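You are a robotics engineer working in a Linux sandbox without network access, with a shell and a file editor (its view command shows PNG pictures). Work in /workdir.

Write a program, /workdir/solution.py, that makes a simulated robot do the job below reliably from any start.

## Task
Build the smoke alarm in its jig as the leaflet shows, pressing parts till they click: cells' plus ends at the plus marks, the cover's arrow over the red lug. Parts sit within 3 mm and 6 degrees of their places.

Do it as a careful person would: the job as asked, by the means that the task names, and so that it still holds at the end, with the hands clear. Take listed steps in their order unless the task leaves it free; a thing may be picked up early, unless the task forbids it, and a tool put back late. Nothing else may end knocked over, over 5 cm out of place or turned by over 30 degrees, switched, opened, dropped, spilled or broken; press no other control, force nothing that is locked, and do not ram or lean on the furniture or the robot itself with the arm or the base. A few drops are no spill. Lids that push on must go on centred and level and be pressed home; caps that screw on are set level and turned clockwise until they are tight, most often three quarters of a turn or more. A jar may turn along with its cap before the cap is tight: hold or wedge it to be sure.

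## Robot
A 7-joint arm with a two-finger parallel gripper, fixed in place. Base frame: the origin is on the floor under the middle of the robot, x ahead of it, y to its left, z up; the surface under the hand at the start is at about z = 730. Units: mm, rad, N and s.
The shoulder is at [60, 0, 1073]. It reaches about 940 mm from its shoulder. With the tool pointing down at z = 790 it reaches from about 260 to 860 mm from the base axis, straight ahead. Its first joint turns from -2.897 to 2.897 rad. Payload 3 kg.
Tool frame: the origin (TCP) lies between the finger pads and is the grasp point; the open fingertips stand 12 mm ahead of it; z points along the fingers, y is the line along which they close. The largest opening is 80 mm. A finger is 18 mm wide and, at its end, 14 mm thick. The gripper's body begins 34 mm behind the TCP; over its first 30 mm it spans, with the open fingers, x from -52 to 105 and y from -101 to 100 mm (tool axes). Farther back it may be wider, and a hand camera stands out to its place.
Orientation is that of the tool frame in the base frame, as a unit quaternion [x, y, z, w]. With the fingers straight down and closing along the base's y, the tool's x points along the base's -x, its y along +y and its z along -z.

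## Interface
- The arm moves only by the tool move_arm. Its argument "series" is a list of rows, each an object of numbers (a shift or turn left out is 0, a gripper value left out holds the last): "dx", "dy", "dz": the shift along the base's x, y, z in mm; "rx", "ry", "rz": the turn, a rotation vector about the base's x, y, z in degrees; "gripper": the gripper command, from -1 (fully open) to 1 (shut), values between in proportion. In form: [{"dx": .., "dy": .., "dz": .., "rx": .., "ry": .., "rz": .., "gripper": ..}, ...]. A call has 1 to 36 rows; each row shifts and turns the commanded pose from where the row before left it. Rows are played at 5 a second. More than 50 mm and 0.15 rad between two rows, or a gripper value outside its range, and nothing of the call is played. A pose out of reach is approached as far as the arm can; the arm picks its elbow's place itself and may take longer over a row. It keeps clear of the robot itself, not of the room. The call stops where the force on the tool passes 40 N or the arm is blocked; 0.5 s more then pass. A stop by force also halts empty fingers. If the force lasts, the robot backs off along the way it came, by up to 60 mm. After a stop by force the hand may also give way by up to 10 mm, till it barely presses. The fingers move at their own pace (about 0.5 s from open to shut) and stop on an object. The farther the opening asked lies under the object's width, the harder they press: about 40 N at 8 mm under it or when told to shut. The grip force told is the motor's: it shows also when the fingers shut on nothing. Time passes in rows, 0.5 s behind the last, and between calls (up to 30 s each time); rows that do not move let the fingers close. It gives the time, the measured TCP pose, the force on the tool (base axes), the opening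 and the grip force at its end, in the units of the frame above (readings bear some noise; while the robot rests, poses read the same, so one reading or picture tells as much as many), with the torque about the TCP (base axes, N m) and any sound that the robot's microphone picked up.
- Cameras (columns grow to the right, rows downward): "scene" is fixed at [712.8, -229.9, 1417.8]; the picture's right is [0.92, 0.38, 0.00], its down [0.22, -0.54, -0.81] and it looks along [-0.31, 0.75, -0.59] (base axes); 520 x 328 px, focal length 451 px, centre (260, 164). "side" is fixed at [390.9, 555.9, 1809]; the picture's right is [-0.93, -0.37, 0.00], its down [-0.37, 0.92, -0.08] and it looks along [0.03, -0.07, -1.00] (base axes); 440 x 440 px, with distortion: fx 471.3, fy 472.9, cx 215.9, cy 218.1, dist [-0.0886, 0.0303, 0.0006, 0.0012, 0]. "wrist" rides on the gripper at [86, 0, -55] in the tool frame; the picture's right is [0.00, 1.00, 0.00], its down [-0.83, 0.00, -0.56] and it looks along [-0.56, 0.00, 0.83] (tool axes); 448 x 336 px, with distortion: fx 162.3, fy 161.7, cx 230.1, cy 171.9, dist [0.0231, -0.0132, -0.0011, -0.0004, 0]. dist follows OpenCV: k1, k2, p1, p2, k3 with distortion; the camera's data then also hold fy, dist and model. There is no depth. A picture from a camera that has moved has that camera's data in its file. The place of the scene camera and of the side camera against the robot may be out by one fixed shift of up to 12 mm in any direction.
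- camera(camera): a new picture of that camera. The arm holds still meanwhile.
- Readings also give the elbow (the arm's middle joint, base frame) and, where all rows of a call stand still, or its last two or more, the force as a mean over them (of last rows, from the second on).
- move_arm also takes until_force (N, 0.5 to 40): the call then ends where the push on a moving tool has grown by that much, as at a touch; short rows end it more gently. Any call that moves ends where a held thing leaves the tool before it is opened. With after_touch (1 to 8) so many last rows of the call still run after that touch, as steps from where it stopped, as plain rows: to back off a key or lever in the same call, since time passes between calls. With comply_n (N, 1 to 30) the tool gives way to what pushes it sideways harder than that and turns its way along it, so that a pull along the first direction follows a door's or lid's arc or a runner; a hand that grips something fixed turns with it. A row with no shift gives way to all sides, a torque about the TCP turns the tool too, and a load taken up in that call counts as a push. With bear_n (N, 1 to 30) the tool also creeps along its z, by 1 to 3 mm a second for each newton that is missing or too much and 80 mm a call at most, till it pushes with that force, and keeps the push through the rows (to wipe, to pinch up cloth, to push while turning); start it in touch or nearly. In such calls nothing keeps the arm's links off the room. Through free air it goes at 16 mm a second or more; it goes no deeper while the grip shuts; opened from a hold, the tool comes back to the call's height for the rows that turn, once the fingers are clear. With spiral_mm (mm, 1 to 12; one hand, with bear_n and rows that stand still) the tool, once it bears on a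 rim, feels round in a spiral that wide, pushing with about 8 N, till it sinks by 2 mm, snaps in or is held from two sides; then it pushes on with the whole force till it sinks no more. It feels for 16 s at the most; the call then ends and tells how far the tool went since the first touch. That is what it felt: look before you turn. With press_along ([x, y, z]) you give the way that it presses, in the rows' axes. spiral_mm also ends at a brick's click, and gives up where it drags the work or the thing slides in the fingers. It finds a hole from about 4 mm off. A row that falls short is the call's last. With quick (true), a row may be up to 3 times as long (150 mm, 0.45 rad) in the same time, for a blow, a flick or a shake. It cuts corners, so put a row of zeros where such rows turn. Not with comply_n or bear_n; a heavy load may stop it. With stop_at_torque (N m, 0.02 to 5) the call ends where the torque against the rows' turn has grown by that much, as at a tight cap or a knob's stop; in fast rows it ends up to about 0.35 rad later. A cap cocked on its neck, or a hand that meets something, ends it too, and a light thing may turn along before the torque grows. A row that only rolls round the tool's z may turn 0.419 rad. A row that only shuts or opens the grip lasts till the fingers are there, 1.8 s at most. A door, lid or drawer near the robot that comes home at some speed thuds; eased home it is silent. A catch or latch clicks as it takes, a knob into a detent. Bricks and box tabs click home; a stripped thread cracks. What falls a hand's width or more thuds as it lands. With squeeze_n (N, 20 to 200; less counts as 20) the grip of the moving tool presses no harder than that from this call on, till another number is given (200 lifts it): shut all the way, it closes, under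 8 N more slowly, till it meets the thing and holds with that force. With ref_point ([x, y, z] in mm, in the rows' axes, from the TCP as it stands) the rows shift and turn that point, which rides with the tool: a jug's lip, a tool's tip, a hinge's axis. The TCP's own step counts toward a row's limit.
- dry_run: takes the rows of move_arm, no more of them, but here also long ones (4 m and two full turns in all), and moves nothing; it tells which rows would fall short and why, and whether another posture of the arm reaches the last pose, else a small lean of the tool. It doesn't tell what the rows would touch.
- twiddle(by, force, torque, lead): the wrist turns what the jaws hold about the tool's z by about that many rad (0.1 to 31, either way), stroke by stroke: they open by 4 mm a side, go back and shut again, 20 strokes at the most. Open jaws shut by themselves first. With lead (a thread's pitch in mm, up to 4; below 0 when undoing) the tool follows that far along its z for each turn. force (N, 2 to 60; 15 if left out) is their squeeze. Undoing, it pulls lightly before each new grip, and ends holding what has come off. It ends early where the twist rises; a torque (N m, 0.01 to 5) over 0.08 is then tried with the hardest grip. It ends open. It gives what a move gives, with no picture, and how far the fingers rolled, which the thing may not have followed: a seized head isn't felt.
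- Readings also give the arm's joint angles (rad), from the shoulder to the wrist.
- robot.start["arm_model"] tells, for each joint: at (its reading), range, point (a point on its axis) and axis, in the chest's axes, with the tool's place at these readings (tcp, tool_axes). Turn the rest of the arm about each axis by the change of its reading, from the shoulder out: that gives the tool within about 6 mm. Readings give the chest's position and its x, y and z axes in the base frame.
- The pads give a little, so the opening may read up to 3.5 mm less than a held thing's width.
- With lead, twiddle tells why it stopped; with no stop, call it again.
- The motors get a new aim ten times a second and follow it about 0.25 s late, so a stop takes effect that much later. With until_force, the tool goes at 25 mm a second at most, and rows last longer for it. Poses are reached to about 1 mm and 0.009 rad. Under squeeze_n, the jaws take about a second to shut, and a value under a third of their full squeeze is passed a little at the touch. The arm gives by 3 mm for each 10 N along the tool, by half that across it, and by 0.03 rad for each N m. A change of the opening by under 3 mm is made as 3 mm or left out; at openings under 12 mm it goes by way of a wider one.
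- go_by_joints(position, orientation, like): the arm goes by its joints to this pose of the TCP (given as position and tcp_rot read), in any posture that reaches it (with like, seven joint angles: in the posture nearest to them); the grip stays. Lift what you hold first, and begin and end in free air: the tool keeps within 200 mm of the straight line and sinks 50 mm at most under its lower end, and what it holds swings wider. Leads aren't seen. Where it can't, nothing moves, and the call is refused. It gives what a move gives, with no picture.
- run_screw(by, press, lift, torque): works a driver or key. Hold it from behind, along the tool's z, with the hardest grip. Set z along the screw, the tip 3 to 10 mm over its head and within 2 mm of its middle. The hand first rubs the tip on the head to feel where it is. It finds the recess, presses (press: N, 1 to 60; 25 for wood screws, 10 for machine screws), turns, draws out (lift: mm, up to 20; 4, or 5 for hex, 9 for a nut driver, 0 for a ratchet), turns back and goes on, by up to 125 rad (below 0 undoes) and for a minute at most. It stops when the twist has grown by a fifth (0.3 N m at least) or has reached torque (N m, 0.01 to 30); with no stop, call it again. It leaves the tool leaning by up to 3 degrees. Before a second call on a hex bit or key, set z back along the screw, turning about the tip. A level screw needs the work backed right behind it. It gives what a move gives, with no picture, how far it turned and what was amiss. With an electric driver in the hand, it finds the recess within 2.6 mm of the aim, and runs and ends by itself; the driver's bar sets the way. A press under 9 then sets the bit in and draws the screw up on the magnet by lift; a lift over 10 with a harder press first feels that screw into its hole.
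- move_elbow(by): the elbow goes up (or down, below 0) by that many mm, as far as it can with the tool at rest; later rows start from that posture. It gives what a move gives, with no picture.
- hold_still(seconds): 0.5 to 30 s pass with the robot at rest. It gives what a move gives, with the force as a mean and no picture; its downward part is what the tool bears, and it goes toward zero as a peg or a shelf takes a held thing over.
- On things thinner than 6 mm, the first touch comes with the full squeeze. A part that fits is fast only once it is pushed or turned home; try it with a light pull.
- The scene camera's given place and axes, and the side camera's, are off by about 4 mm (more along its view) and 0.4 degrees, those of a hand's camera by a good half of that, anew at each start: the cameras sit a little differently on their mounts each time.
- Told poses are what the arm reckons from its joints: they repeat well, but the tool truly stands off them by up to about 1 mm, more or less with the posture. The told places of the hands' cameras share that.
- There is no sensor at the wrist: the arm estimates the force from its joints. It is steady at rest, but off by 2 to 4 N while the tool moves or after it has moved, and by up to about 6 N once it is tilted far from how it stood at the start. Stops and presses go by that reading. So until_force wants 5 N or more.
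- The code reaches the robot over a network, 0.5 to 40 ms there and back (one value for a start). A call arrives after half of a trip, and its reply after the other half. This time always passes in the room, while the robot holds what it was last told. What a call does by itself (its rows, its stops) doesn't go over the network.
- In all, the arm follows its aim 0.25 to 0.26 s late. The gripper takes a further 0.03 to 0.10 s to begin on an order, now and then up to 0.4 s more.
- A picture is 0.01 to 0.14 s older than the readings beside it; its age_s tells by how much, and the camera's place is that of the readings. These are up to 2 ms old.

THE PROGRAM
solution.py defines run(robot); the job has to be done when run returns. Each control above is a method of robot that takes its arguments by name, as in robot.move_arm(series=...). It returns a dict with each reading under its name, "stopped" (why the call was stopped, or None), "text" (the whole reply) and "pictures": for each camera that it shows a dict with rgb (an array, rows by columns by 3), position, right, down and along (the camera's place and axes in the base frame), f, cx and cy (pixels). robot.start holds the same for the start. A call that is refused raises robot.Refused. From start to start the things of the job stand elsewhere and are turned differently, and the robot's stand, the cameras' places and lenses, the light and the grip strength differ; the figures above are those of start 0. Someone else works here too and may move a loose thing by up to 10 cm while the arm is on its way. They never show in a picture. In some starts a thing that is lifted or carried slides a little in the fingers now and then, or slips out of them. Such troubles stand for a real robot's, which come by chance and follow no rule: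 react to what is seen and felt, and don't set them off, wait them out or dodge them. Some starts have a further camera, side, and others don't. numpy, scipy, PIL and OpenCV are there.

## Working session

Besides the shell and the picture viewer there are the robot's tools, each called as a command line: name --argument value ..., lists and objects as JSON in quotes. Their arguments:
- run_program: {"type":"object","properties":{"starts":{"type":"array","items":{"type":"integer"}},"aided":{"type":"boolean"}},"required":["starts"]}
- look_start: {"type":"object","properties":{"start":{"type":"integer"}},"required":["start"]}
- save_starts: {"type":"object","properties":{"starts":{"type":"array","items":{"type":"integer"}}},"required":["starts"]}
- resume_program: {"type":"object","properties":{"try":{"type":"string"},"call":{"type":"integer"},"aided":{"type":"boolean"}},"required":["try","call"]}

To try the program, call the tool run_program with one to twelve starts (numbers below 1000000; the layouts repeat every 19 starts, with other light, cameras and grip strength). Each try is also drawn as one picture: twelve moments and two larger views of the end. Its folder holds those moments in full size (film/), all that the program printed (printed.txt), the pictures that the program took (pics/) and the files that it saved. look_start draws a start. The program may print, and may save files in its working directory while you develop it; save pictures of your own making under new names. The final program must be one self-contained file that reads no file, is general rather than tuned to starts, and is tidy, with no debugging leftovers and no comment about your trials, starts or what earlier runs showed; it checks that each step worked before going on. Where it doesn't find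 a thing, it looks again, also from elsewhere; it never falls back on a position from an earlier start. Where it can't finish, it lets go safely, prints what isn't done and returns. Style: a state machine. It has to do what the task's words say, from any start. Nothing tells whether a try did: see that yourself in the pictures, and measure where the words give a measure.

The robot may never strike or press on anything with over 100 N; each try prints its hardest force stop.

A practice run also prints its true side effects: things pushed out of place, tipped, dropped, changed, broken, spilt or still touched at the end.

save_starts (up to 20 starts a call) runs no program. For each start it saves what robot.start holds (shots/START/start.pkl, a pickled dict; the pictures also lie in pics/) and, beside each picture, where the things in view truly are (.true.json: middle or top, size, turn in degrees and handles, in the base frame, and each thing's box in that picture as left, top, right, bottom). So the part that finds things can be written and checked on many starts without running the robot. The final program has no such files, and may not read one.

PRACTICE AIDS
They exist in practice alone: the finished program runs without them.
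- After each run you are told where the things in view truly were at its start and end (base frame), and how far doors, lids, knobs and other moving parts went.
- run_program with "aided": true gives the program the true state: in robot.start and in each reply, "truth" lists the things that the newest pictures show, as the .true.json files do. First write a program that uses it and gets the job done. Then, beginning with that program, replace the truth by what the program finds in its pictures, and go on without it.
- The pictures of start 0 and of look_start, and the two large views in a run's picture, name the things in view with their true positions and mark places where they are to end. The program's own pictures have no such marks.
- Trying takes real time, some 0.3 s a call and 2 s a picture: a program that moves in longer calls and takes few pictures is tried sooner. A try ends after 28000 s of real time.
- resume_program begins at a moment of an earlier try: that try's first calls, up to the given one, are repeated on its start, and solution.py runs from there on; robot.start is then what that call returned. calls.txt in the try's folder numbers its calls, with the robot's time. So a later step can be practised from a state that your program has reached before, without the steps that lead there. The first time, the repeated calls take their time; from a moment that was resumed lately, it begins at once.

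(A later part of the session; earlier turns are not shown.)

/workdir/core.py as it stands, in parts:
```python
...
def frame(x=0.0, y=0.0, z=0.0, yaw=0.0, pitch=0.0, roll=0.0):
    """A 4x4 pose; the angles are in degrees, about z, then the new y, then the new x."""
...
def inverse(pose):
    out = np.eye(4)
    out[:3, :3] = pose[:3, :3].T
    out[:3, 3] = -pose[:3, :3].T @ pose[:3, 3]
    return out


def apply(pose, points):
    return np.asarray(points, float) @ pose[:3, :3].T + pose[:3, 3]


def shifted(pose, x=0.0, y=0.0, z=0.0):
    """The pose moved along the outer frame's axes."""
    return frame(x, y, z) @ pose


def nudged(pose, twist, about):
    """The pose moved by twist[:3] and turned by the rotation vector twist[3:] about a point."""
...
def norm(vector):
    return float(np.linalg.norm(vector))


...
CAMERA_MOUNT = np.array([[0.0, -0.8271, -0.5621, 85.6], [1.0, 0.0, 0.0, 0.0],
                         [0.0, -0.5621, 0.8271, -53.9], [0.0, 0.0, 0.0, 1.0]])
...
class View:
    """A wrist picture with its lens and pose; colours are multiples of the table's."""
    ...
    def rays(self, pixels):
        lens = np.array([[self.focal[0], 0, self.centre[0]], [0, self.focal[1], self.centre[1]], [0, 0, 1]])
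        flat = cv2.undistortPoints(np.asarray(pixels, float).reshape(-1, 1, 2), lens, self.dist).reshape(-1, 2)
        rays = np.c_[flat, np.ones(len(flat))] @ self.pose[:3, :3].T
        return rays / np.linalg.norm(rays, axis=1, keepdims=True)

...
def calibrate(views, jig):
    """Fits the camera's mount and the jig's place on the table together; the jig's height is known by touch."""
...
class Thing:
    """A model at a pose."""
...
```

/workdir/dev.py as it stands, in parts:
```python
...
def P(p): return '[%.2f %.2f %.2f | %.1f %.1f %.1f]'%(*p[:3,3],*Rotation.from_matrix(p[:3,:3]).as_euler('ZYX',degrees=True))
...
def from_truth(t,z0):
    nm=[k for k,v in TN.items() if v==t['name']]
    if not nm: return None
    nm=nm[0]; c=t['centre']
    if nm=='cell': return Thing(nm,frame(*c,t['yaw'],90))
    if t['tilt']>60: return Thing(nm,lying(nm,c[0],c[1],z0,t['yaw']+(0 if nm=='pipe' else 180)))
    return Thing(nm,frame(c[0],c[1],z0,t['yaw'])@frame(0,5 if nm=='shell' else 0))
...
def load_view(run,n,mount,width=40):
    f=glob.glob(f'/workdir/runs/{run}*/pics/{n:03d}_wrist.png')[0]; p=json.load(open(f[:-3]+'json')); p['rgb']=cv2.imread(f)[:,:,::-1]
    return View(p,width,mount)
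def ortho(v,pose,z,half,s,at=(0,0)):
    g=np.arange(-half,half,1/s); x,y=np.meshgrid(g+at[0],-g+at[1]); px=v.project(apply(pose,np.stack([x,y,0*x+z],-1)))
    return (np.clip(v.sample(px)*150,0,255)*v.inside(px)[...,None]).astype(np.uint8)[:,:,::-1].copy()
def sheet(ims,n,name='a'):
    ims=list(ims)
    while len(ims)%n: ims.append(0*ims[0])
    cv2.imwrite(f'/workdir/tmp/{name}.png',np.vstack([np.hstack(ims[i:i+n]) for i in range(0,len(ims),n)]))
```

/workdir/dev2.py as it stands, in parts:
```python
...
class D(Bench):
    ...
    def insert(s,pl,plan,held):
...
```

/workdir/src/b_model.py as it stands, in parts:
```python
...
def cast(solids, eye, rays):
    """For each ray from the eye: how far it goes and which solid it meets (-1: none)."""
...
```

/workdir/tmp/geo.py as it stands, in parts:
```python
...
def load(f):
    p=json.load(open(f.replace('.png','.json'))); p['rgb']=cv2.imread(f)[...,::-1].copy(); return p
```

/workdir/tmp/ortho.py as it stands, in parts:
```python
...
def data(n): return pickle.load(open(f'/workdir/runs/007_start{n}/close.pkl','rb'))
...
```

View /workdir/tmp/a.png

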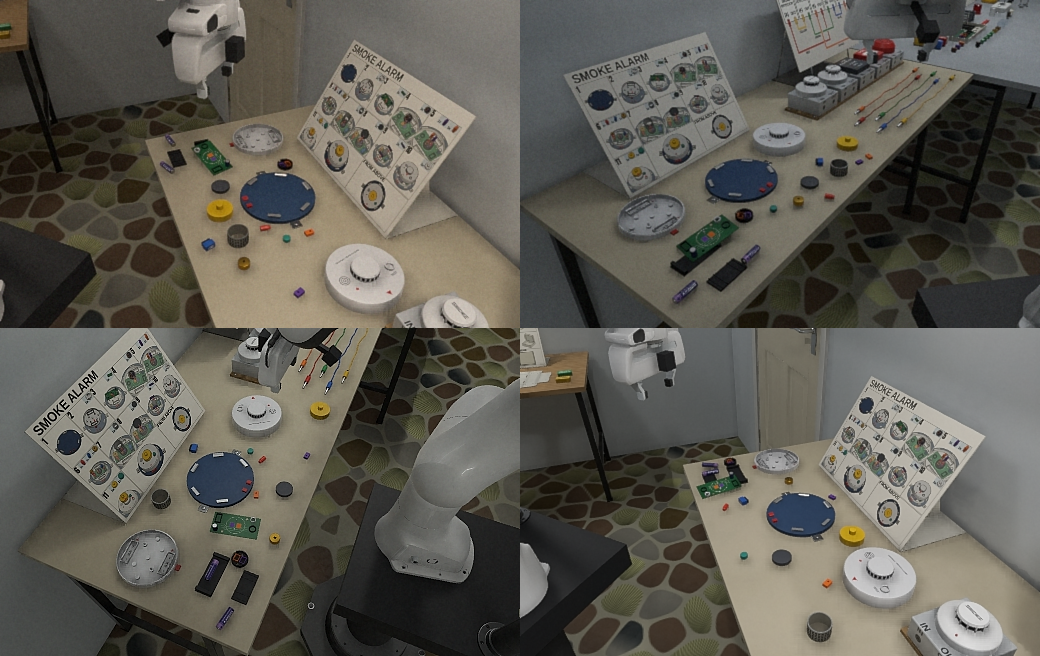

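run_program --starts '[0,1,2,3,4,5,6,7,8,9]' --aided true

```text
start 0: the program ran to its end; ended at 63 s after 40 calls; force stops 0; side effects: none; picture: runs/022_start0/film.png
truly, at the start (base frame, mm): alarm shell middle [305.0, 734.0, 738.0], turned -50.0 degrees; green circuit board middle [236.0, 602.0, 751.0], turned -32.0 degrees; insect screen middle [418.0, 370.0, 743.0], turned -153.0 degrees; black sensor chamber middle [418.0, 656.0, 735.0], turned -132.0 degrees; orange emitter middle [549.0, 446.0, 734.0], turned -132.0 degrees; purple receiver middle [580.0, 290.0, 734.0], turned 63.0 degrees; brass horn middle [459.0, 310.0, 738.0], turned 171.0 degrees; blue radio module middle [368.0, 332.0, 736.0], turned 152.0 degrees; red light pipe middle [458.0, 421.0, 736.0], turned -145.0 degrees; grey chamber lid middle [307.0, 509.0, 736.0], turned 129.0 degrees; purple cell middle [88.0, 638.0, 737.0], turned 143.0 degrees; purple cell middle [147.0, 527.0, 737.0], turned 156.0 degrees; alarm cover middle [682.0, 364.0, 752.0], turned 59.0 degrees; teal test button middle [512.0, 407.0, 736.0], turned 26.0 degrees; yellow dust cap middle [345.0, 431.0, 744.0], turned -58.0 degrees; leaflet middle [621.0, 706.0, 863.0], turned -45.0 degrees
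truly, at the end (base frame, mm): alarm shell middle [305.0, 734.0, 738.0], turned -50.0 degrees; green circuit board middle [236.0, 602.0, 751.0], turned -32.0 degrees; insect screen middle [418.0, 370.0, 743.0], turned -153.0 degrees; black sensor chamber middle [418.0, 656.0, 735.0], turned -132.0 degrees; orange emitter middle [549.0, 446.0, 734.0], turned -132.0 degrees; purple receiver middle [580.0, 290.0, 734.0], turned 63.0 degrees; brass horn middle [459.0, 310.0, 738.0], turned 171.0 degrees; blue radio module middle [368.0, 332.0, 736.0], turned 152.0 degrees; red light pipe middle [458.0, 421.0, 736.0], turned -145.0 degrees; grey chamber lid middle [307.0, 509.0, 736.0], turned 129.0 degrees; purple cell middle [88.0, 638.0, 737.0], turned 143.0 degrees; purple cell middle [147.0, 527.0, 737.0], turned 156.0 degrees; alarm cover middle [682.0, 364.0, 752.0], turned 59.0 degrees; teal test button middle [512.0, 407.0, 736.0], turned 26.0 degrees; yellow dust cap middle [345.0, 431.0, 744.0], turned -58.0 degrees; leaflet middle [621.0, 706.0, 863.0], turned -45.0 degrees

start 1: the program crashed; ended at 0 s after 0 calls; force stops 0; side effects: none; picture: runs/022_start1/film.png
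truly, at the start (base frame, mm): alarm shell middle [343.0, 582.0, 738.0], turned -132.0 degrees; green circuit board middle [272.0, 491.0, 750.0], turned -45.0 degrees; insect screen middle [525.0, 161.0, 743.0], turned -118.0 degrees; black sensor chamber middle [161.0, 485.0, 735.0], turned -134.0 degrees; orange emitter middle [387.0, 377.0, 734.0], turned -72.0 degrees; purple receiver middle [522.0, 264.0, 734.0], turned -147.0 degrees; brass horn middle [585.0, 240.0, 738.0], turned 58.0 degrees; blue radio module middle [188.0, 548.0, 736.0], turned 124.0 degrees; red light pipe middle [537.0, 489.0, 736.0], turned -9.0 degrees; grey chamber lid middle [395.0, 288.0, 736.0], turned -154.0 degrees; purple cell middle [191.0, 419.0, 741.0], turned 53.0 degrees; purple cell middle [218.0, 385.0, 741.0], turned 87.0 degrees; alarm cover middle [757.0, 254.0, 752.0], turned -43.0 degrees; teal test button middle [362.0, 452.0, 736.0], turned 18.0 degrees; yellow dust cap middle [665.0, 112.0, 744.0], turned 148.0 degrees
truly, at the end (base frame, mm): alarm shell middle [343.0, 582.0, 738.0], turned -132.0 degrees; green circuit board middle [272.0, 491.0, 750.0], turned -45.0 degrees; insect screen middle [525.0, 161.0, 743.0], turned -118.0 degrees; black sensor chamber middle [161.0, 485.0, 735.0], turned -134.0 degrees; orange emitter middle [387.0, 377.0, 734.0], turned -72.0 degrees; purple receiver middle [522.0, 264.0, 734.0], turned -147.0 degrees; brass horn middle [585.0, 240.0, 738.0], turned 58.0 degrees; blue radio module middle [188.0, 548.0, 736.0], turned 124.0 degrees; red light pipe middle [537.0, 489.0, 736.0], turned -9.0 degrees; grey chamber lid middle [395.0, 288.0, 736.0], turned -154.0 degrees; purple cell middle [191.0, 419.0, 741.0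], turned 53.0 degrees; purple cell middle [218.0, 385.0, 741.0], turned 87.0 degrees; alarm cover middle [757.0, 254.0, 752.0], turned -43.0 degrees; teal test button middle [362.0, 452.0, 736.0], turned 18.0 degrees; yellow dust cap middle [665.0, 112.0, 744.0], turned 148.0 degrees
Traceback (most recent call last):
  File "solution.py", line 12, in run
    note(robot.start['truth']); L=T['leaflet']; J=frame(*L['centre'][:2],730,L['yaw'])@frame(0,-252)
                                  ~^^^^^^^^^^^
KeyError: 'leaflet'

start 2: the program crashed; ended at 0 s after 0 calls; force stops 0; side effects: none; picture: runs/022_start2/film.png
truly, at the start (base frame, mm): alarm shell middle [284.0, 741.0, 738.0], turned 54.0 degrees; green circuit board middle [192.0, 634.0, 750.0], turned -49.0 degrees; insect screen middle [522.0, 333.0, 743.0], turned 157.0 degrees; black sensor chamber middle [573.0, 463.0, 735.0], turned -144.0 degrees; orange emitter middle [332.0, 607.0, 734.0], turned -154.0 degrees; purple receiver middle [368.0, 406.0, 734.0], turned 158.0 degrees; brass horn middle [194.0, 481.0, 738.0], turned 92.0 degrees; blue radio module middle [415.0, 394.0, 736.0], turned -1.0 degrees; red light pipe middle [267.0, 578.0, 736.0], turned -133.0 degrees; grey chamber lid middle [392.0, 317.0, 736.0], turned 178.0 degrees; purple cell middle [106.0, 621.0, 740.0], turned -37.0 degrees; purple cell middle [261.0, 496.0, 737.0], turned 82.0 degrees; alarm cover middle [668.0, 380.0, 752.0], turned -40.0 degrees; teal test button middle [465.0, 370.0, 736.0], turned 77.0 degrees; yellow dust cap middle [631.0, 215.0, 744.0], turned 122.0 degrees
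truly, at the end (base frame, mm): alarm shell middle [284.0, 741.0, 738.0], turned 54.0 degrees; green circuit board middle [192.0, 634.0, 750.0], turned -49.0 degrees; insect screen middle [522.0, 333.0, 743.0], turned 157.0 degrees; black sensor chamber middle [573.0, 463.0, 735.0], turned -144.0 degrees; orange emitter middle [332.0, 607.0, 734.0], turned -154.0 degrees; purple receiver middle [368.0, 406.0, 734.0], turned 158.0 degrees; brass horn middle [194.0, 481.0, 738.0], turned 92.0 degrees; blue radio module middle [415.0, 394.0, 736.0], turned -1.0 degrees; red light pipe middle [267.0, 578.0, 736.0], turned -133.0 degrees; grey chamber lid middle [392.0, 317.0, 736.0], turned 178.0 degrees; purple cell middle [106.0, 621.0, 740.0], turned -37.0 degrees; purple cell middle [261.0, 496.0, 737.0], turned 82.0 degrees; alarm cover middle [668.0, 380.0, 752.0], turned -40.0 degrees; teal test button middle [465.0, 370.0, 736.0], turned 77.0 degrees; yellow dust cap middle [631.0, 215.0, 744.0], turned 122.0 degrees
Traceback (most recent call last):
  File "solution.py", line 12, in run
    note(robot.start['truth']); L=T['leaflet']; J=frame(*L['centre'][:2],730,L['yaw'])@frame(0,-252)
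                                  ~^^^^^^^^^^^
KeyError: 'leaflet'

start 3: the program crashed; ended at 0 s after 0 calls; force stops 0; side effects: none; picture: runs/022_start3/film.png
truly, at the start (base frame, mm): alarm shell middle [433.0, 691.0, 738.0], turned -47.0 degrees; green circuit board middle [346.0, 576.0, 751.0], turned 126.0 degrees; insect screen middle [555.0, 251.0, 743.0], turned -116.0 degrees; black sensor chamber middle [412.0, 499.0, 735.0], turned -96.0 degrees; orange emitter middle [611.0, 154.0, 734.0], turned -164.0 degrees; purple receiver middle [588.0, 188.0, 734.0], turned -65.0 degrees; brass horn middle [441.0, 375.0, 738.0], turned 24.0 degrees; blue radio module middle [600.0, 291.0, 736.0], turned 79.0 degrees; red light pipe middle [452.0, 300.0, 736.0], turned 66.0 degrees; grey chamber lid middle [511.0, 335.0, 736.0], turned 96.0 degrees; purple cell middle [217.0, 615.0, 737.0], turned 136.0 degrees; purple cell middle [289.0, 495.0, 740.0], turned 143.0 degrees; alarm cover middle [724.0, 378.0, 752.0], turned -70.0 degrees; teal test button middle [423.0, 434.0, 736.0], turned -137.0 degrees; yellow dust cap middle [680.0, 194.0, 744.0], turned -51.0 degrees
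truly, at the end (base frame, mm): alarm shell middle [433.0, 691.0, 738.0], turned -47.0 degrees; green circuit board middle [346.0, 576.0, 751.0], turned 126.0 degrees; insect screen middle [555.0, 251.0, 743.0], turned -116.0 degrees; black sensor chamber middle [412.0, 499.0, 735.0], turned -96.0 degrees; orange emitter middle [611.0, 154.0, 734.0], turned -164.0 degrees; purple receiver middle [588.0, 188.0, 734.0], turned -65.0 degrees; brass horn middle [441.0, 375.0, 738.0], turned 24.0 degrees; blue radio module middle [600.0, 291.0, 736.0], turned 79.0 degrees; red light pipe middle [452.0, 300.0, 736.0], turned 66.0 degrees; grey chamber lid middle [511.0, 335.0, 736.0], turned 96.0 degrees; purple cell middle [217.0, 615.0, 737.0], turned 136.0 degrees; purple cell middle [289.0, 495.0, 740.0], turned 143.0 degrees; alarm cover middle [724.0, 378.0, 752.0], turned -70.0 degrees; teal test button middle [423.0, 434.0, 736.0], turned -137.0 degrees; yellow dust cap middle [680.0, 194.0, 744.0], turned -51.0 degrees
Traceback (most recent call last):
  File "solution.py", line 12, in run
    note(robot.start['truth']); L=T['leaflet']; J=frame(*L['centre'][:2],730,L['yaw'])@frame(0,-252)
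                                  ~^^^^^^^^^^^
KeyError: 'leaflet'

start 4: the program crashed; ended at 0 s after 0 calls; force stops 0; side effects: none; picture: runs/022_start4/film.png
truly, at the start (base frame, mm): alarm shell middle [373.0, 741.0, 738.0], turned -38.0 degrees; green circuit board middle [195.0, 614.0, 751.0], turned -38.0 degrees; insect screen middle [368.0, 447.0, 743.0], turned 28.0 degrees; black sensor chamber middle [336.0, 599.0, 735.0], turned -89.0 degrees; orange emitter middle [460.0, 327.0, 734.0], turned 30.0 degrees; purple receiver middle [586.0, 457.0, 734.0], turned -78.0 degrees; brass horn middle [122.0, 583.0, 738.0], turned 166.0 degrees; blue radio module middle [538.0, 285.0, 736.0], turned 117.0 degrees; red light pipe middle [329.0, 526.0, 736.0], turned -152.0 degrees; grey chamber lid middle [506.0, 230.0, 736.0], turned -138.0 degrees; purple cell middle [243.0, 434.0, 737.0], turned -53.0 degrees; purple cell middle [283.0, 478.0, 737.0], turned -126.0 degrees; alarm cover middle [677.0, 340.0, 752.0], turned 43.0 degrees; teal test button middle [621.0, 196.0, 736.0], turned 158.0 degrees; yellow dust cap middle [355.0, 340.0, 744.0], turned 145.0 degrees; blue plug middle [687.0, 66.0, 737.0], turned 45.0 degrees
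truly, at the end (base frame, mm): alarm shell middle [373.0, 741.0, 738.0], turned -38.0 degrees; green circuit board middle [195.0, 614.0, 751.0], turned -38.0 degrees; insect screen middle [368.0, 447.0, 743.0], turned 28.0 degrees; black sensor chamber middle [336.0, 599.0, 735.0], turned -89.0 degrees; orange emitter middle [460.0, 327.0, 734.0], turned 30.0 degrees; purple receiver middle [586.0, 457.0, 734.0], turned -78.0 degrees; brass horn middle [122.0, 583.0, 738.0], turned 166.0 degrees; blue radio module middle [538.0, 285.0, 736.0], turned 117.0 degrees; red light pipe middle [329.0, 526.0, 736.0], turned -152.0 degrees; grey chamber lid middle [506.0, 230.0, 736.0], turned -138.0 degrees; purple cell middle [243.0, 434.0, 737.0], turned -53.0 degrees; purple cell middle [283.0, 478.0, 737.0], turned -126.0 degrees; alarm cover middle [677.0, 340.0, 752.0], turned 43.0 degrees; teal test button middle [621.0, 196.0, 736.0], turned 158.0 degrees; yellow dust cap middle [355.0, 340.0, 744.0], turned 145.0 degrees; blue plug middle [687.0, 66.0, 737.0], turned 45.0 degrees
Traceback (most recent call last):
  File "solution.py", line 12, in run
    note(robot.start['truth']); L=T['leaflet']; J=frame(*L['centre'][:2],730,L['yaw'])@frame(0,-252)
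                                  ~^^^^^^^^^^^
KeyError: 'leaflet'

start 5: the program ran to its end; ended at 62 s after 40 calls; force stops 0; side effects: none; picture: runs/022_start5/film.png
truly, at the start (base frame, mm): alarm shell middle [320.0, 691.0, 738.0], turned 27.0 degrees; green circuit board middle [467.0, 608.0, 745.0], turned -167.0 degrees; insect screen middle [483.0, 342.0, 743.0], turned 93.0 degrees; black sensor chamber middle [361.0, 377.0, 735.0], turned -24.0 degrees; orange emitter middle [307.0, 485.0, 734.0], turned -44.0 degrees; purple receiver middle [643.0, 180.0, 734.0], turned 29.0 degrees; brass horn middle [346.0, 527.0, 738.0], turned 25.0 degrees; blue radio module middle [161.0, 621.0, 736.0], turned 167.0 degrees; red light pipe middle [613.0, 238.0, 736.0], turned -90.0 degrees; grey chamber lid middle [544.0, 290.0, 736.0], turned -163.0 degrees; purple cell middle [126.0, 567.0, 737.0], turned 106.0 degrees; purple cell middle [197.0, 524.0, 743.0], turned 45.0 degrees; alarm cover middle [667.0, 359.0, 752.0], turned -128.0 degrees; teal test button middle [378.0, 300.0, 736.0], turned 109.0 degrees; yellow dust cap middle [564.0, 100.0, 744.0], turned 84.0 degrees; leaflet middle [657.0, 671.0, 863.0], turned -45.0 degrees
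truly, at the end (base frame, mm): alarm shell middle [320.0, 691.0, 738.0], turned 27.0 degrees; green circuit board middle [467.0, 608.0, 745.0], turned -167.0 degrees; insect screen middle [483.0, 342.0, 743.0], turned 93.0 degrees; black sensor chamber middle [361.0, 377.0, 735.0], turned -24.0 degrees; purple receiver middle [643.0, 180.0, 734.0], turned 29.0 degrees; brass horn middle [346.0, 527.0, 738.0], turned 25.0 degrees; blue radio module middle [161.0, 621.0, 736.0], turned 167.0 degrees; red light pipe middle [613.0, 238.0, 736.0], turned -90.0 degrees; grey chamber lid middle [544.0, 290.0, 736.0], turned -163.0 degrees; purple cell middle [102.0, 586.0, 737.0], turned 119.0 degrees; purple cell middle [197.0, 524.0, 743.0], turned 45.0 degrees; alarm cover middle [667.0, 359.0, 752.0], turned -128.0 degrees; teal test button middle [378.0, 300.0, 736.0], turned 109.0 degrees; yellow dust cap middle [564.0, 100.0, 744.0], turned 84.0 degrees; leaflet middle [657.0, 671.0, 863.0], turned -45.0 degrees

start 6: the program ran to its end; ended at 61 s after 40 calls; force stops 0; side effects: none; picture: runs/022_start6/film.png
truly, at the start (base frame, mm): alarm shell middle [590.0, 278.0, 738.0], turned -85.0 degrees; green circuit board middle [446.0, 120.0, 739.0], turned 12.0 degrees; insect screen middle [646.0, 130.0, 743.0], turned -18.0 degrees; black sensor chamber middle [399.0, 199.0, 735.0], turned 179.0 degrees; orange emitter middle [434.0, 20.0, 734.0], turned 110.0 degrees; purple receiver middle [356.0, -153.0, 734.0], turned -97.0 degrees; brass horn middle [343.0, 122.0, 738.0], turned -16.0 degrees; blue radio module middle [655.0, -54.0, 736.0], turned 13.0 degrees; red light pipe middle [463.0, -90.0, 736.0], turned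 -108.0 degrees; grey chamber lid middle [373.0, -21.0, 736.0], turned 65.0 degrees; purple cell middle [371.0, 336.0, 737.0], turned 80.0 degrees; purple cell middle [445.0, 250.0, 740.0], turned -89.0 degrees; alarm cover middle [539.0, -232.0, 752.0], turned 33.0 degrees; teal test button middle [504.0, -105.0, 736.0], turned -160.0 degrees; yellow dust cap middle [376.0, -330.0, 744.0], turned -172.0 degrees; leaflet middle [789.0, 10.0, 863.0], turned -90.0 degrees
truly, at the end (base frame, mm): alarm shell middle [590.0, 278.0, 738.0], turned -85.0 degrees; green circuit board middle [446.0, 120.0, 739.0], turned 12.0 degrees; insect screen middle [646.0, 130.0, 743.0], turned -18.0 degrees; black sensor chamber middle [399.0, 199.0, 735.0], turned 179.0 degrees; orange emitter middle [434.0, 20.0, 734.0], turned 110.0 degrees; purple receiver middle [356.0, -153.0, 734.0], turned -97.0 degrees; brass horn middle [343.0, 122.0, 738.0], turned -16.0 degrees; blue radio module middle [655.0, -54.0, 736.0], turned 13.0 degrees; red light pipe middle [463.0, -90.0, 736.0], turned -108.0 degrees; grey chamber lid middle [373.0, -21.0, 736.0], turned 65.0 degrees; purple cell middle [371.0, 336.0, 737.0], turned 80.0 degrees; purple cell middle [445.0, 250.0, 740.0], turned -89.0 degrees; alarm cover middle [539.0, -232.0, 752.0], turned 33.0 degrees; teal test button middle [504.0, -105.0, 736.0], turned -160.0 degrees; yellow dust cap middle [376.0, -330.0, 744.0], turned -172.0 degrees; leaflet middle [789.0, 10.0, 863.0], turned -90.0 degrees

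start 7: the program crashed; ended at 0 s after 0 calls; force stops 0; side effects: none; picture: runs/022_start7/film.png
truly, at the start (base frame, mm): alarm shell middle [375.0, 735.0, 738.0], turned -45.0 degrees; green circuit board middle [388.0, 530.0, 739.0], turned -66.0 degrees; insect screen middle [617.0, 181.0, 743.0], turned 64.0 degrees; black sensor chamber middle [403.0, 380.0, 735.0], turned -135.0 degrees; orange emitter middle [466.0, 641.0, 734.0], turned 175.0 degrees; purple receiver middle [521.0, 351.0, 734.0], turned -64.0 degrees; brass horn middle [202.0, 623.0, 739.0], turned -145.0 degrees; blue radio module middle [491.0, 685.0, 736.0], turned -96.0 degrees; red light pipe middle [321.0, 644.0, 736.0], turned -103.0 degrees; grey chamber lid middle [649.0, 526.0, 736.0], turned -72.0 degrees; purple cell middle [275.0, 589.0, 737.0], turned 138.0 degrees; purple cell middle [263.0, 504.0, 737.0], turned -63.0 degrees; alarm cover middle [675.0, 356.0, 752.0], turned -54.0 degrees; teal test button middle [552.0, 253.0, 736.0], turned -122.0 degrees; yellow dust cap middle [798.0, 230.0, 744.0], turned -70.0 degrees
truly, at the end (base frame, mm): alarm shell middle [375.0, 735.0, 738.0], turned -45.0 degrees; green circuit board middle [388.0, 530.0, 739.0], turned -66.0 degrees; insect screen middle [617.0, 181.0, 743.0], turned 64.0 degrees; black sensor chamber middle [403.0, 380.0, 735.0], turned -135.0 degrees; orange emitter middle [466.0, 641.0, 734.0], turned 175.0 degrees; purple receiver middle [521.0, 351.0, 734.0], turned -64.0 degrees; brass horn middle [202.0, 623.0, 739.0], turned -145.0 degrees; blue radio module middle [491.0, 685.0, 736.0], turned -96.0 degrees; red light pipe middle [321.0, 644.0, 736.0], turned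 -103.0 degrees; grey chamber lid middle [649.0, 526.0, 736.0], turned -72.0 degrees; purple cell middle [275.0, 589.0, 737.0], turned 138.0 degrees; purple cell middle [263.0, 504.0, 737.0], turned -63.0 degrees; alarm cover middle [675.0, 356.0, 752.0], turned -54.0 degrees; teal test button middle [552.0, 253.0, 736.0], turned -122.0 degrees; yellow dust cap middle [798.0, 230.0, 744.0], turned -70.0 degrees
Traceback (most recent call last):
  File "solution.py", line 12, in run
    note(robot.start['truth']); L=T['leaflet']; J=frame(*L['centre'][:2],730,L['yaw'])@frame(0,-252)
                                  ~^^^^^^^^^^^
KeyError: 'leaflet'

start 8: the program crashed; ended at 0 s after 0 calls; force stops 0; side effects: none; picture: runs/022_start8/film.png
truly, at the start (base frame, mm): alarm shell middle [341.0, 554.0, 738.0], turned -47.0 degrees; green circuit board middle [309.0, 324.0, 745.0], turned -13.0 degrees; insect screen middle [448.0, 58.0, 743.0], turned 78.0 degrees; black sensor chamber middle [343.0, 363.0, 735.0], turned -93.0 degrees; orange emitter middle [372.0, 262.0, 734.0], turned -46.0 degrees; purple receiver middle [464.0, 184.0, 734.0], turned -59.0 degrees; brass horn middle [512.0, 165.0, 738.0], turned 16.0 degrees; blue radio module middle [406.0, 217.0, 736.0], turned -92.0 degrees; red light pipe middle [429.0, 492.0, 736.0], turned -22.0 degrees; grey chamber lid middle [548.0, 91.0, 736.0], turned 10.0 degrees; purple cell middle [167.0, 524.0, 737.0], turned 2.0 degrees; purple cell middle [275.0, 500.0, 737.0], turned 98.0 degrees; alarm cover middle [689.0, 216.0, 752.0], turned -45.0 degrees; teal test button middle [450.0, 242.0, 736.0], turned -180.0 degrees; yellow dust cap middle [661.0, 36.0, 744.0], turned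 -81.0 degrees
truly, at the end (base frame, mm): alarm shell middle [341.0, 554.0, 738.0], turned -47.0 degrees; green circuit board middle [309.0, 324.0, 745.0], turned -13.0 degrees; insect screen middle [448.0, 58.0, 743.0], turned 78.0 degrees; black sensor chamber middle [343.0, 363.0, 735.0], turned -93.0 degrees; orange emitter middle [372.0, 262.0, 734.0], turned -46.0 degrees; purple receiver middle [464.0, 184.0, 734.0], turned -59.0 degrees; brass horn middle [512.0, 165.0, 738.0], turned 16.0 degrees; blue radio module middle [406.0, 217.0, 736.0], turned -92.0 degrees; red light pipe middle [429.0, 492.0, 736.0], turned -22.0 degrees; grey chamber lid middle [548.0, 91.0, 736.0], turned 10.0 degrees; purple cell middle [167.0, 524.0, 737.0], turned 2.0 degrees; purple cell middle [275.0, 500.0, 737.0], turned 98.0 degrees; alarm cover middle [689.0, 216.0, 752.0], turned -45.0 degrees; teal test button middle [450.0, 242.0, 736.0], turned -180.0 degrees; yellow dust cap middle [661.0, 36.0, 744.0], turned -81.0 degrees
Traceback (most recent call last):
  File "solution.py", line 12, in run
    note(robot.start['truth']); L=T['leaflet']; J=frame(*L['centre'][:2],730,L['yaw'])@frame(0,-252)
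                                  ~^^^^^^^^^^^
KeyError: 'leaflet'

start 9: the program ran to its end; ended at 62 s after 40 calls; force stops 0; side effects: none; picture: runs/022_start9/film.png
truly, at the start (base frame, mm): alarm shell middle [178.0, 675.0, 738.0], turned 119.0 degrees; green circuit board middle [26.0, 581.0, 739.0], turned -130.0 degrees; insect screen middle [492.0, 135.0, 743.0], turned -149.0 degrees; black sensor chamber middle [225.0, 464.0, 735.0], turned 59.0 degrees; orange emitter middle [239.0, 524.0, 734.0], turned 89.0 degrees; purple receiver middle [259.0, 408.0, 734.0], turned 53.0 degrees; brass horn middle [364.0, 263.0, 738.0], turned -167.0 degrees; blue radio module middle [332.0, 606.0, 736.0], turned -134.0 degrees; red light pipe middle [386.0, 315.0, 736.0], turned 40.0 degrees; grey chamber lid middle [629.0, 205.0, 736.0], turned -111.0 degrees; purple cell middle [57.0, 523.0, 743.0], turned 45.0 degrees; purple cell middle [280.0, 583.0, 737.0], turned -96.0 degrees; alarm cover middle [539.0, 302.0, 752.0], turned 135.0 degrees; teal test button middle [243.0, 362.0, 736.0], turned -104.0 degrees; yellow dust cap middle [407.0, 169.0, 744.0], turned -43.0 degrees; leaflet middle [528.0, 625.0, 863.0], turned -47.0 degrees
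truly, at the end (base frame, mm): alarm shell middle [178.0, 675.0, 738.0], turned 119.0 degrees; green circuit board middle [26.0, 581.0, 739.0], turned -130.0 degrees; insect screen middle [492.0, 135.0, 743.0], turned -149.0 degrees; black sensor chamber middle [225.0, 464.0, 735.0], turned 59.0 degrees; orange emitter middle [239.0, 524.0, 734.0], turned 89.0 degrees; purple receiver middle [259.0, 408.0, 734.0], turned 53.0 degrees; brass horn middle [364.0, 263.0, 738.0], turned -167.0 degrees; blue radio module middle [332.0, 606.0, 736.0], turned -134.0 degrees; red light pipe middle [386.0, 315.0, 736.0], turned 40.0 degrees; grey chamber lid middle [629.0, 205.0, 736.0], turned -111.0 degrees; purple cell middle [57.0, 523.0, 743.0], turned 45.0 degrees; purple cell middle [280.0, 583.0, 737.0], turned -96.0 degrees; alarm cover middle [539.0, 302.0, 752.0], turned 135.0 degrees; teal test button middle [243.0, 362.0, 736.0], turned -104.0 degrees; yellow dust cap middle [407.0, 169.0, 744.0], turned -43.0 degrees
```

```bash
cd /workdir; cat > tmp/ds.py <<'EOF'
import sys; sys.path.insert(0,'/workdir')
from dev import *
def dataset(path):
    out,T,T0=pickle.load(open(path,'rb')); c=path[:-4]+'_cal.pkl'
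    if not os.path.exists(c):
        L=T['leaflet']; J=frame(*L['centre'][:2],730,L['yaw'])@frame(0,-252)
        V=[View(p,w,CAMERA_MOUNT) for t,p,w,_ in out if t=='calib']
        pickle.dump(calibrate(V,J),open(c,'wb'))
    mount,jig,sc=pickle.load(open(c,'rb'))
    V={}
    for t,p,w,tr in out: v=View(p,w,mount); v.truth=tr; V.setdefault(t,[]).append(v)
    return V,jig,sc,T0,T
def rgb(v): return np.clip(v.image[...,::-1]*150,0,255).astype(np.uint8)
if __name__=='__main__':
    ims=[]
    for n in(0,5,6,9):
        V,jig,sc,T0,T=dataset(f'/workdir/runs/022_start{n}/data.pkl'); print(n,P(jig),round(sc,2),(V['over'][0].mount-CAMERA_MOUNT)[:3,3].round(1),apply(inverse(jig),T['leaflet']['centre']).round(1))
        ims+=[rgb(v)[:290] for v in V['survey']]
    sheet(ims,4)
EOF
python3 tmp/ds.py
```

```text
0 [444.35 529.41 730.00 | -45.0 0.0 0.0] 0.77 [ 2.1 -1.6 -5.7] [2.000e-01 2.498e+02 1.330e+02]
5 [481.27 493.45 730.00 | -45.1 0.0 0.0] 0.78 [-0.5  0.5 -5.6] [ -1.6 249.8 133. ]
6 [539.86 10.93 730.00 | -89.8 0.0 0.0] 0.8 [-2.1  1.5 -3.3] [  1.7 249.1 133. ]
9 [346.89 454.55 730.00 | -42.9 0.0 0.0] 0.12 [ -4.8 -20.6   0.5] [ 16.6 248.1 133. ]
```

View /workdir/tmp/a.png

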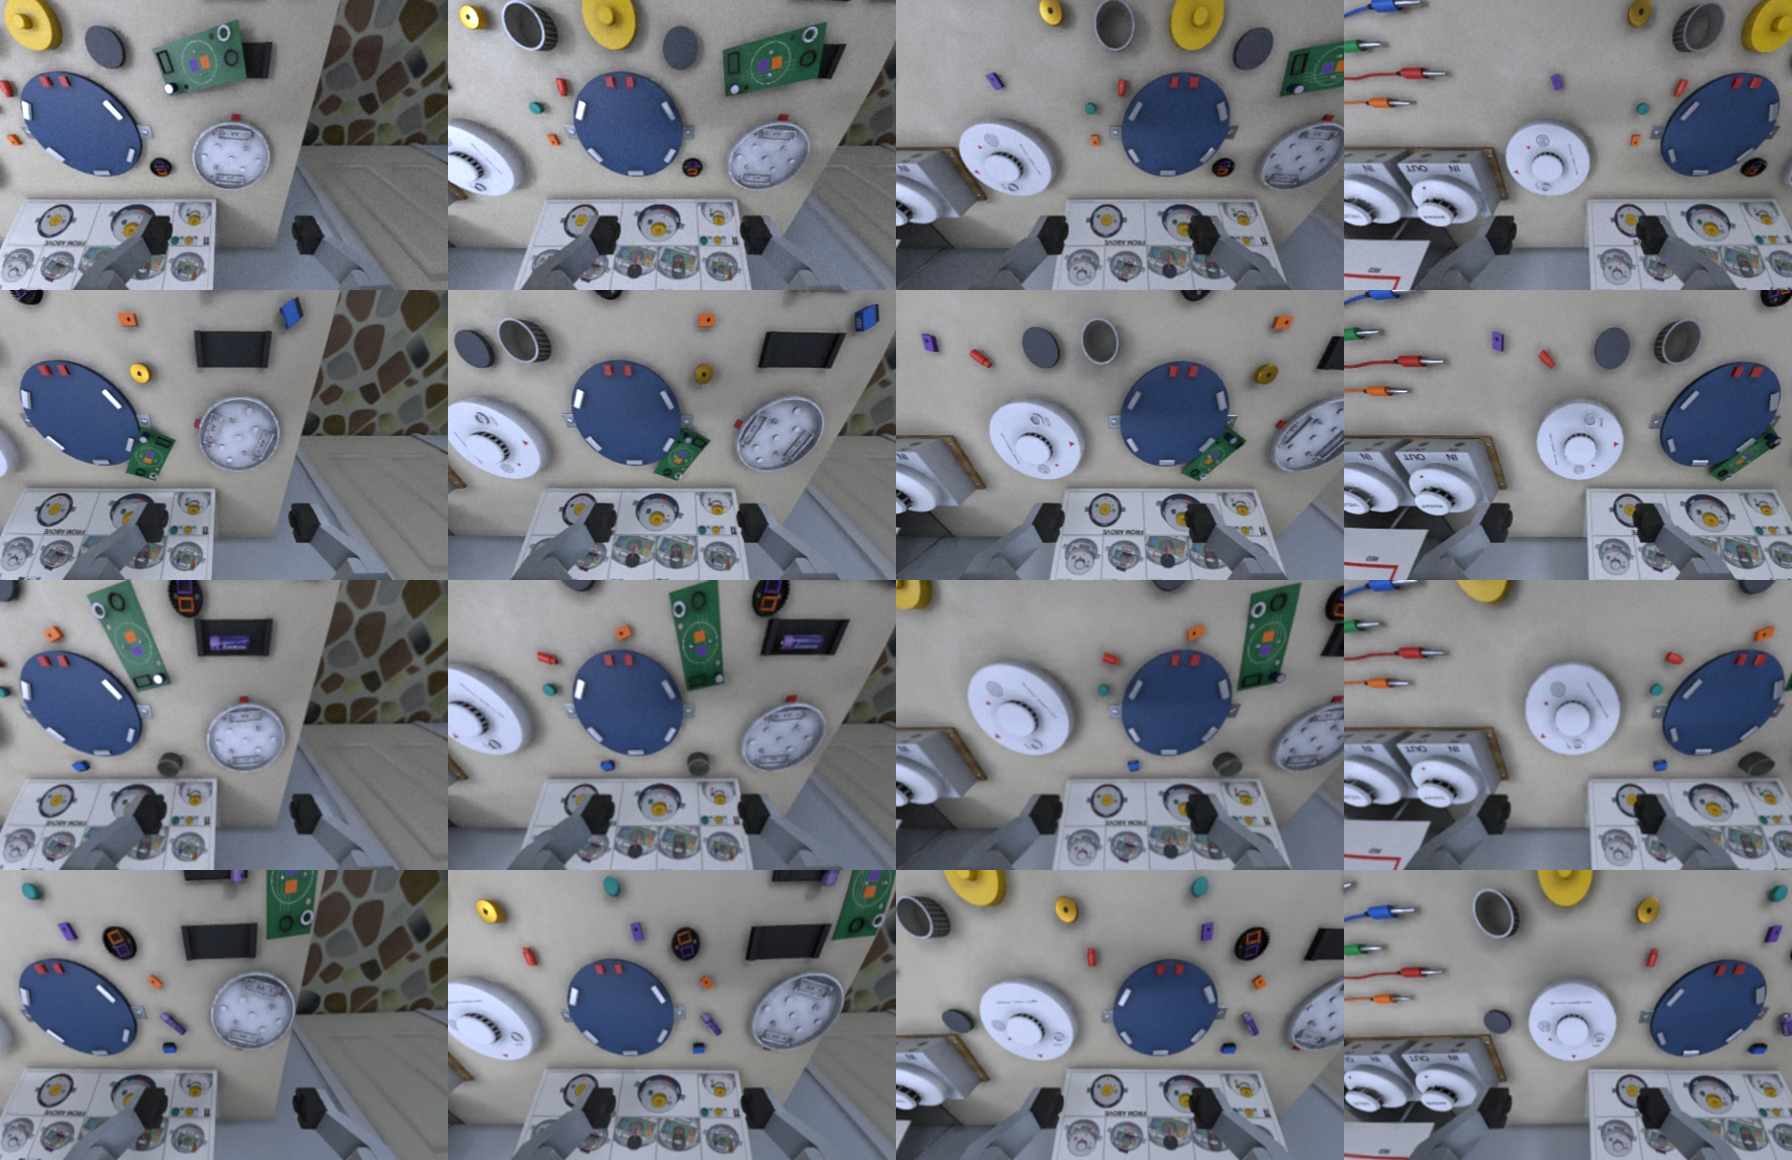

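```bash
cd /workdir && cat > tmp/t3.py <<'EOF'
from ds import *
from collections import defaultdict
S=defaultdict(list)
for n in(0,5,6):
    V,jig,sc,T0,T=dataset(f'/workdir/runs/022_start{n}/data.pkl'); VV=V['survey']+V['calib']
    things=[Thing('jig',jig)]
    for t in T0:
        x=from_truth(t,730)
        if not x: continue
        if x.kind=='board': x=Thing('board',shifted(x.pose,z=t['foot_top_z'][0]-730))
        if x.kind=='board' and t['tilt']>2: continue
        best=None
        for dy in((0,90,180,270) if t['tilt']>60 or x.kind=='cell' else(0,)):
            p,s=fit(VV,x.solids,nudged(x.pose,np.r_[0,0,0,0,0,math.radians(dy)],x.centre),(1,1,0,0,0,2),spans=(2,),ground='mesh' if x.kind=='cell' else 'table')
            if best is None or s>best[1]: best=p,s
        things.append(Thing(x.kind,best[0]))
    for v in VV:
        y,x=np.mgrid[0:280,0:448]; rays=v.rays(np.c_[x.ravel(),y.ravel()]); hand=np.isfinite(v.cast(v.hand,v.tool,rays)[0])
        for t in things:
            met=v.cast(t.solids,t.pose,rays)[1]; met[hand]=-1
            for c in {s.colour for s in t.solids}:
                m=np.isin(met,[i for i,s in enumerate(t.solids) if s.colour==c]).reshape(x.shape).astype(np.uint8); m=cv2.erode(m,np.ones((3,3),np.uint8))>0
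                px=v.image[:280][m]
                if len(px)>3: S[t.kind,c,n].append(px[np.random.choice(len(px),min(len(px),100))])
for k in sorted(S,key=lambda k:(k[1],k[0])):
    px=np.vstack(S[k]); L=np.log(px.clip(0)+.04); l=L.mean(1); u=L-l[:,None]; m=np.median(u,0); d=np.linalg.norm(u-m,axis=1)
    print('%-9s%-7s%d'%k,np.median(px,0).round(2),'chroma %.2f spread %.2f'%(norm(m),np.percentile(d,68)),'light',np.percentile(l-np.median(l),[10,90]).round(2))
EOF
cd tmp && python3 t3.py
```

```text
board    black  6 [0.1  0.14 0.13] chroma 0.20 spread 0.14 light [-0.5   0.41]
chamber  black  0 [0.11 0.1  0.1 ] chroma 0.04 spread 0.20 light [-0.72  0.65]
chamber  black  5 [0.12 0.11 0.11] chroma 0.04 spread 0.13 light [-0.78  0.59]
chamber  black  6 [0.1  0.09 0.08] chroma 0.05 spread 0.19 light [-0.53  0.59]
emitter  black  6 [0.23 0.13 0.12] chroma 0.39 spread 0.13 light [-0.03  0.07]
horn     black  0 [0.39 0.34 0.24] chroma 0.35 spread 0.25 light [-0.27  0.12]
horn     black  5 [0.19 0.17 0.16] chroma 0.13 spread 0.11 light [-0.11  0.02]
radio    black  0 [0.16 0.15 0.15] chroma 0.07 spread 0.16 light [-0.65  0.54]
radio    black  5 [0.23 0.26 0.32] chroma 0.13 spread 0.12 light [-0.14  0.24]
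radio    black  6 [0.21 0.25 0.33] chroma 0.16 spread 0.11 light [-0.19  0.17]
radio    blue   0 [0.28 0.4  0.57] chroma 0.68 spread 0.31 light [-0.64  0.44]
radio    blue   5 [0.3  0.51 1.03] chroma 0.80 spread 0.10 light [-0.54  0.09]
radio    blue   6 [0.29 0.54 1.05] chroma 0.81 spread 0.17 light [-0.58  0.19]
horn     brass  0 [0.84 0.71 0.3 ] chroma 0.76 spread 0.24 light [-0.44  0.86]
horn     brass  5 [0.69 0.56 0.19] chroma 0.86 spread 0.20 light [-0.34  0.9 ]
horn     brass  6 [1.25 1.04 0.46] chroma 0.72 spread 0.16 light [-1.09  0.41]
board    green  6 [0.27 0.53 0.4 ] chroma 0.38 spread 0.17 light [-0.32  0.45]
cover    grey   0 [1.07 1.13 1.33] chroma 0.15 spread 0.01 light [-0.11  0.09]
cover    grey   5 [1.04 1.11 1.29] chroma 0.15 spread 0.01 light [-0.08  0.08]
cover    grey   6 [1.03 1.09 1.28] chroma 0.16 spread 0.01 light [-0.16  0.1 ]
lid      grey   0 [0.38 0.42 0.51] chroma 0.19 spread 0.03 light [-0.41  0.18]
lid      grey   5 [0.46 0.5  0.61] chroma 0.19 spread 0.02 light [-0.1  0.1]
lid      grey   6 [0.39 0.42 0.52] chroma 0.19 spread 0.03 light [-0.51  0.17]
board    indigo 6 [0.25 0.3  0.4 ] chroma 0.25 spread 0.25 light [-1.15  1.19]
cell     indigo 0 [0.33 0.32 0.5 ] chroma 0.35 spread 0.19 light [-0.65  0.43]
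cell     indigo 5 [0.27 0.25 0.5 ] chroma 0.47 spread 0.12 light [-0.6   0.49]
cell     indigo 6 [0.36 0.33 0.63] chroma 0.44 spread 0.10 light [-0.49  0.35]
cell     lilac  0 [0.36 0.34 0.58] chroma 0.35 spread 0.06 light [-0.28  0.27]
cell     lilac  5 [0.58 0.56 0.65] chroma 0.15 spread 0.15 light [-0.26  0.2 ]
cell     lilac  6 [0.45 0.39 0.65] chroma 0.33 spread 0.12 light [-1.25  0.45]
jig      mesh   0 [0.76 0.82 0.95] chroma 0.15 spread 0.02 light [-0.5  0.5]
jig      mesh   5 [0.72 0.77 0.89] chroma 0.15 spread 0.02 light [-0.43  0.65]
jig      mesh   6 [0.76 0.81 0.94] chroma 0.15 spread 0.02 light [-0.45  0.69]
screen   mesh   0 [0.37 0.37 0.38] chroma 0.02 spread 0.05 light [-0.34  0.39]
screen   mesh   5 [0.38 0.38 0.39] chroma 0.02 spread 0.04 light [-0.36  0.56]
screen   mesh   6 [0.34 0.35 0.35] chroma 0.03 spread 0.04 light [-0.24  0.32]
jig      navy   0 [0.31 0.43 0.67] chroma 0.50 spread 0.06 light [-0.19  0.28]
jig      navy   5 [0.32 0.44 0.7 ] chroma 0.51 spread 0.05 light [-0.14  0.15]
jig      navy   6 [0.3  0.42 0.67] chroma 0.52 spread 0.06 light [-0.16  0.22]
board    orange 6 [1.12 0.6  0.26] chroma 0.91 spread 0.21 light [-0.14  0.31]
chamber  orange 0 [0.62 0.32 0.18] chroma 0.83 spread 0.29 light [-1.08  0.36]
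chamber  orange 5 [0.55 0.28 0.16] chroma 0.81 spread 0.31 light [-1.19  0.53]
chamber  orange 6 [0.64 0.37 0.24] chroma 0.66 spread 0.11 light [-0.49  0.18]
emitter  orange 0 [1.09 0.62 0.35] chroma 0.78 spread 0.23 light [-0.66  0.31]
emitter  orange 5 [1.13 0.62 0.33] chroma 0.81 spread 0.19 light [-0.71  0.21]
emitter  orange 6 [1.14 0.6  0.31] chroma 0.83 spread 0.19 light [-0.53  0.21]
board    purple 6 [0.5  0.37 0.92] chroma 0.59 spread 0.12 light [-0.11  0.26]
chamber  purple 0 [0.32 0.24 0.56] chroma 0.58 spread 0.10 light [-0.82  0.25]
chamber  purple 5 [0.28 0.21 0.49] chroma 0.56 spread 0.12 light [-0.89  0.37]
chamber  purple 6 [0.26 0.18 0.42] chroma 0.55 spread 0.09 light [-0.41  0.37]
receiver purple 0 [0.56 0.43 0.92] chroma 0.50 spread 0.08 light [-0.78  0.2 ]
receiver purple 5 [0.6  0.47 0.98] chroma 0.52 spread 0.08 light [-0.7  0.1]
receiver purple 6 [0.36 0.27 0.58] chroma 0.54 spread 0.11 light [-0.34  0.56]
cover    red    5 [1.06 0.42 0.45] chroma 0.69 spread 0.17 light [-0.1   0.04]
jig      red    0 [0.89 0.32 0.36] chroma 0.71 spread 0.19 light [-0.42  0.44]
jig      red    5 [0.93 0.34 0.37] chroma 0.71 spread 0.16 light [-0.55  0.31]
jig      red    6 [0.9  0.33 0.37] chroma 0.70 spread 0.17 light [-0.36  0.31]
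pipe     red    0 [0.92 0.34 0.31] chroma 0.77 spread 0.18 light [-0.48  0.4 ]
pipe     red    5 [1.07 0.39 0.36] chroma 0.78 spread 0.15 light [-0.37  0.27]
pipe     red    6 [1.01 0.35 0.31] chroma 0.82 spread 0.14 light [-0.29  0.31]
shell    red    0 [0.57 0.22 0.21] chroma 0.72 spread 0.21 light [-0.61  0.27]
shell    red    5 [0.65 0.23 0.23] chroma 0.73 spread 0.17 light [-0.46  0.37]
shell    red    6 [0.64 0.22 0.21] chroma 0.77 spread 0.17 light [-0.15  0.26]
button   teal   0 [0.34 0.74 0.79] chroma 0.62 spread 0.07 light [-0.47  0.25]
button   teal   5 [0.21 0.48 0.48] chroma 0.67 spread 0.14 light [-0.43  0.48]
button   teal   6 [0.32 0.75 0.79] chroma 0.63 spread 0.09 light [-0.66  0.21]
board    white  6 [0.71 0.79 0.9 ] chroma 0.15 spread 0.03 light [-0.67  0.31]
cover    white  0 [0.93 0.96 1.08] chroma 0.13 spread 0.04 light [-0.41  0.43]
cover    white  5 [1.13 1.21 1.4 ] chroma 0.15 spread 0.03 light [-0.51  0.17]
cover    white  6 [1.12 1.19 1.39] chroma 0.15 spread 0.03 light [-0.53  0.18]
jig      white  0 [0.93 1.   1.16] chroma 0.15 spread 0.02 light [-0.34  0.55]
jig      white  5 [1.   1.07 1.24] chroma 0.15 spread 0.01 light [-0.28  0.46]
jig      white  6 [0.92 0.99 1.16] chroma 0.16 spread 0.02 light [-0.3   0.55]
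shell    white  0 [0.73 0.76 0.88] chroma 0.14 spread 0.03 light [-0.38  0.33]
shell    white  5 [0.78 0.82 0.94] chroma 0.14 spread 0.02 light [-0.49  0.29]
shell    white  6 [0.78 0.83 0.96] chroma 0.15 spread 0.02 light [-0.47  0.24]
cap      yellow 0 [1.08 0.92 0.23] chroma 1.06 spread 0.24 light [-0.48  0.37]
cap      yellow 6 [1.17 1.02 0.41] chroma 0.72 spread 0.21 light [-0.82  0.13]
```

```bash
cd /workdir && cat > tmp/t4.py <<'EOF'
from ds import *
S=pickle.load(open('/workdir/tmp/st_lid.pkl','rb')); M=S['mount']; jig=S['jig']
ims=[]
def grid(im,s,half):
    for k in range(-half,half+1,10):
        for j in range(-half,half+1,10): cv2.circle(im,(s*(half+k),s*(half+j)),2 if k==0 or j==0 else 1,(255,255,0),-1)
    return im
for n,at,z in((723,(-240,-88),11),(725,(-240,-88),11),(737,(-240,-170),6)):
    v=load_view('018',n,M); v.image=np.sqrt(v.image.clip(0))*1.6; ims.append(grid(ortho(v,jig,z,60,4,at),4,60))
V,jig,sc,T0,T=dataset('/workdir/runs/022_start6/data.pkl')
for v in V['cell0']+V['cell1']:
    v.image=np.sqrt(v.image.clip(0))*1.6
    if len(ims)<6: ims.append(grid(ortho(v,jig,6,60,4,(-240,-170)),4,60))
sheet(ims,3)
EOF
cd tmp && python3 t4.py
```

```text
(no output)
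```

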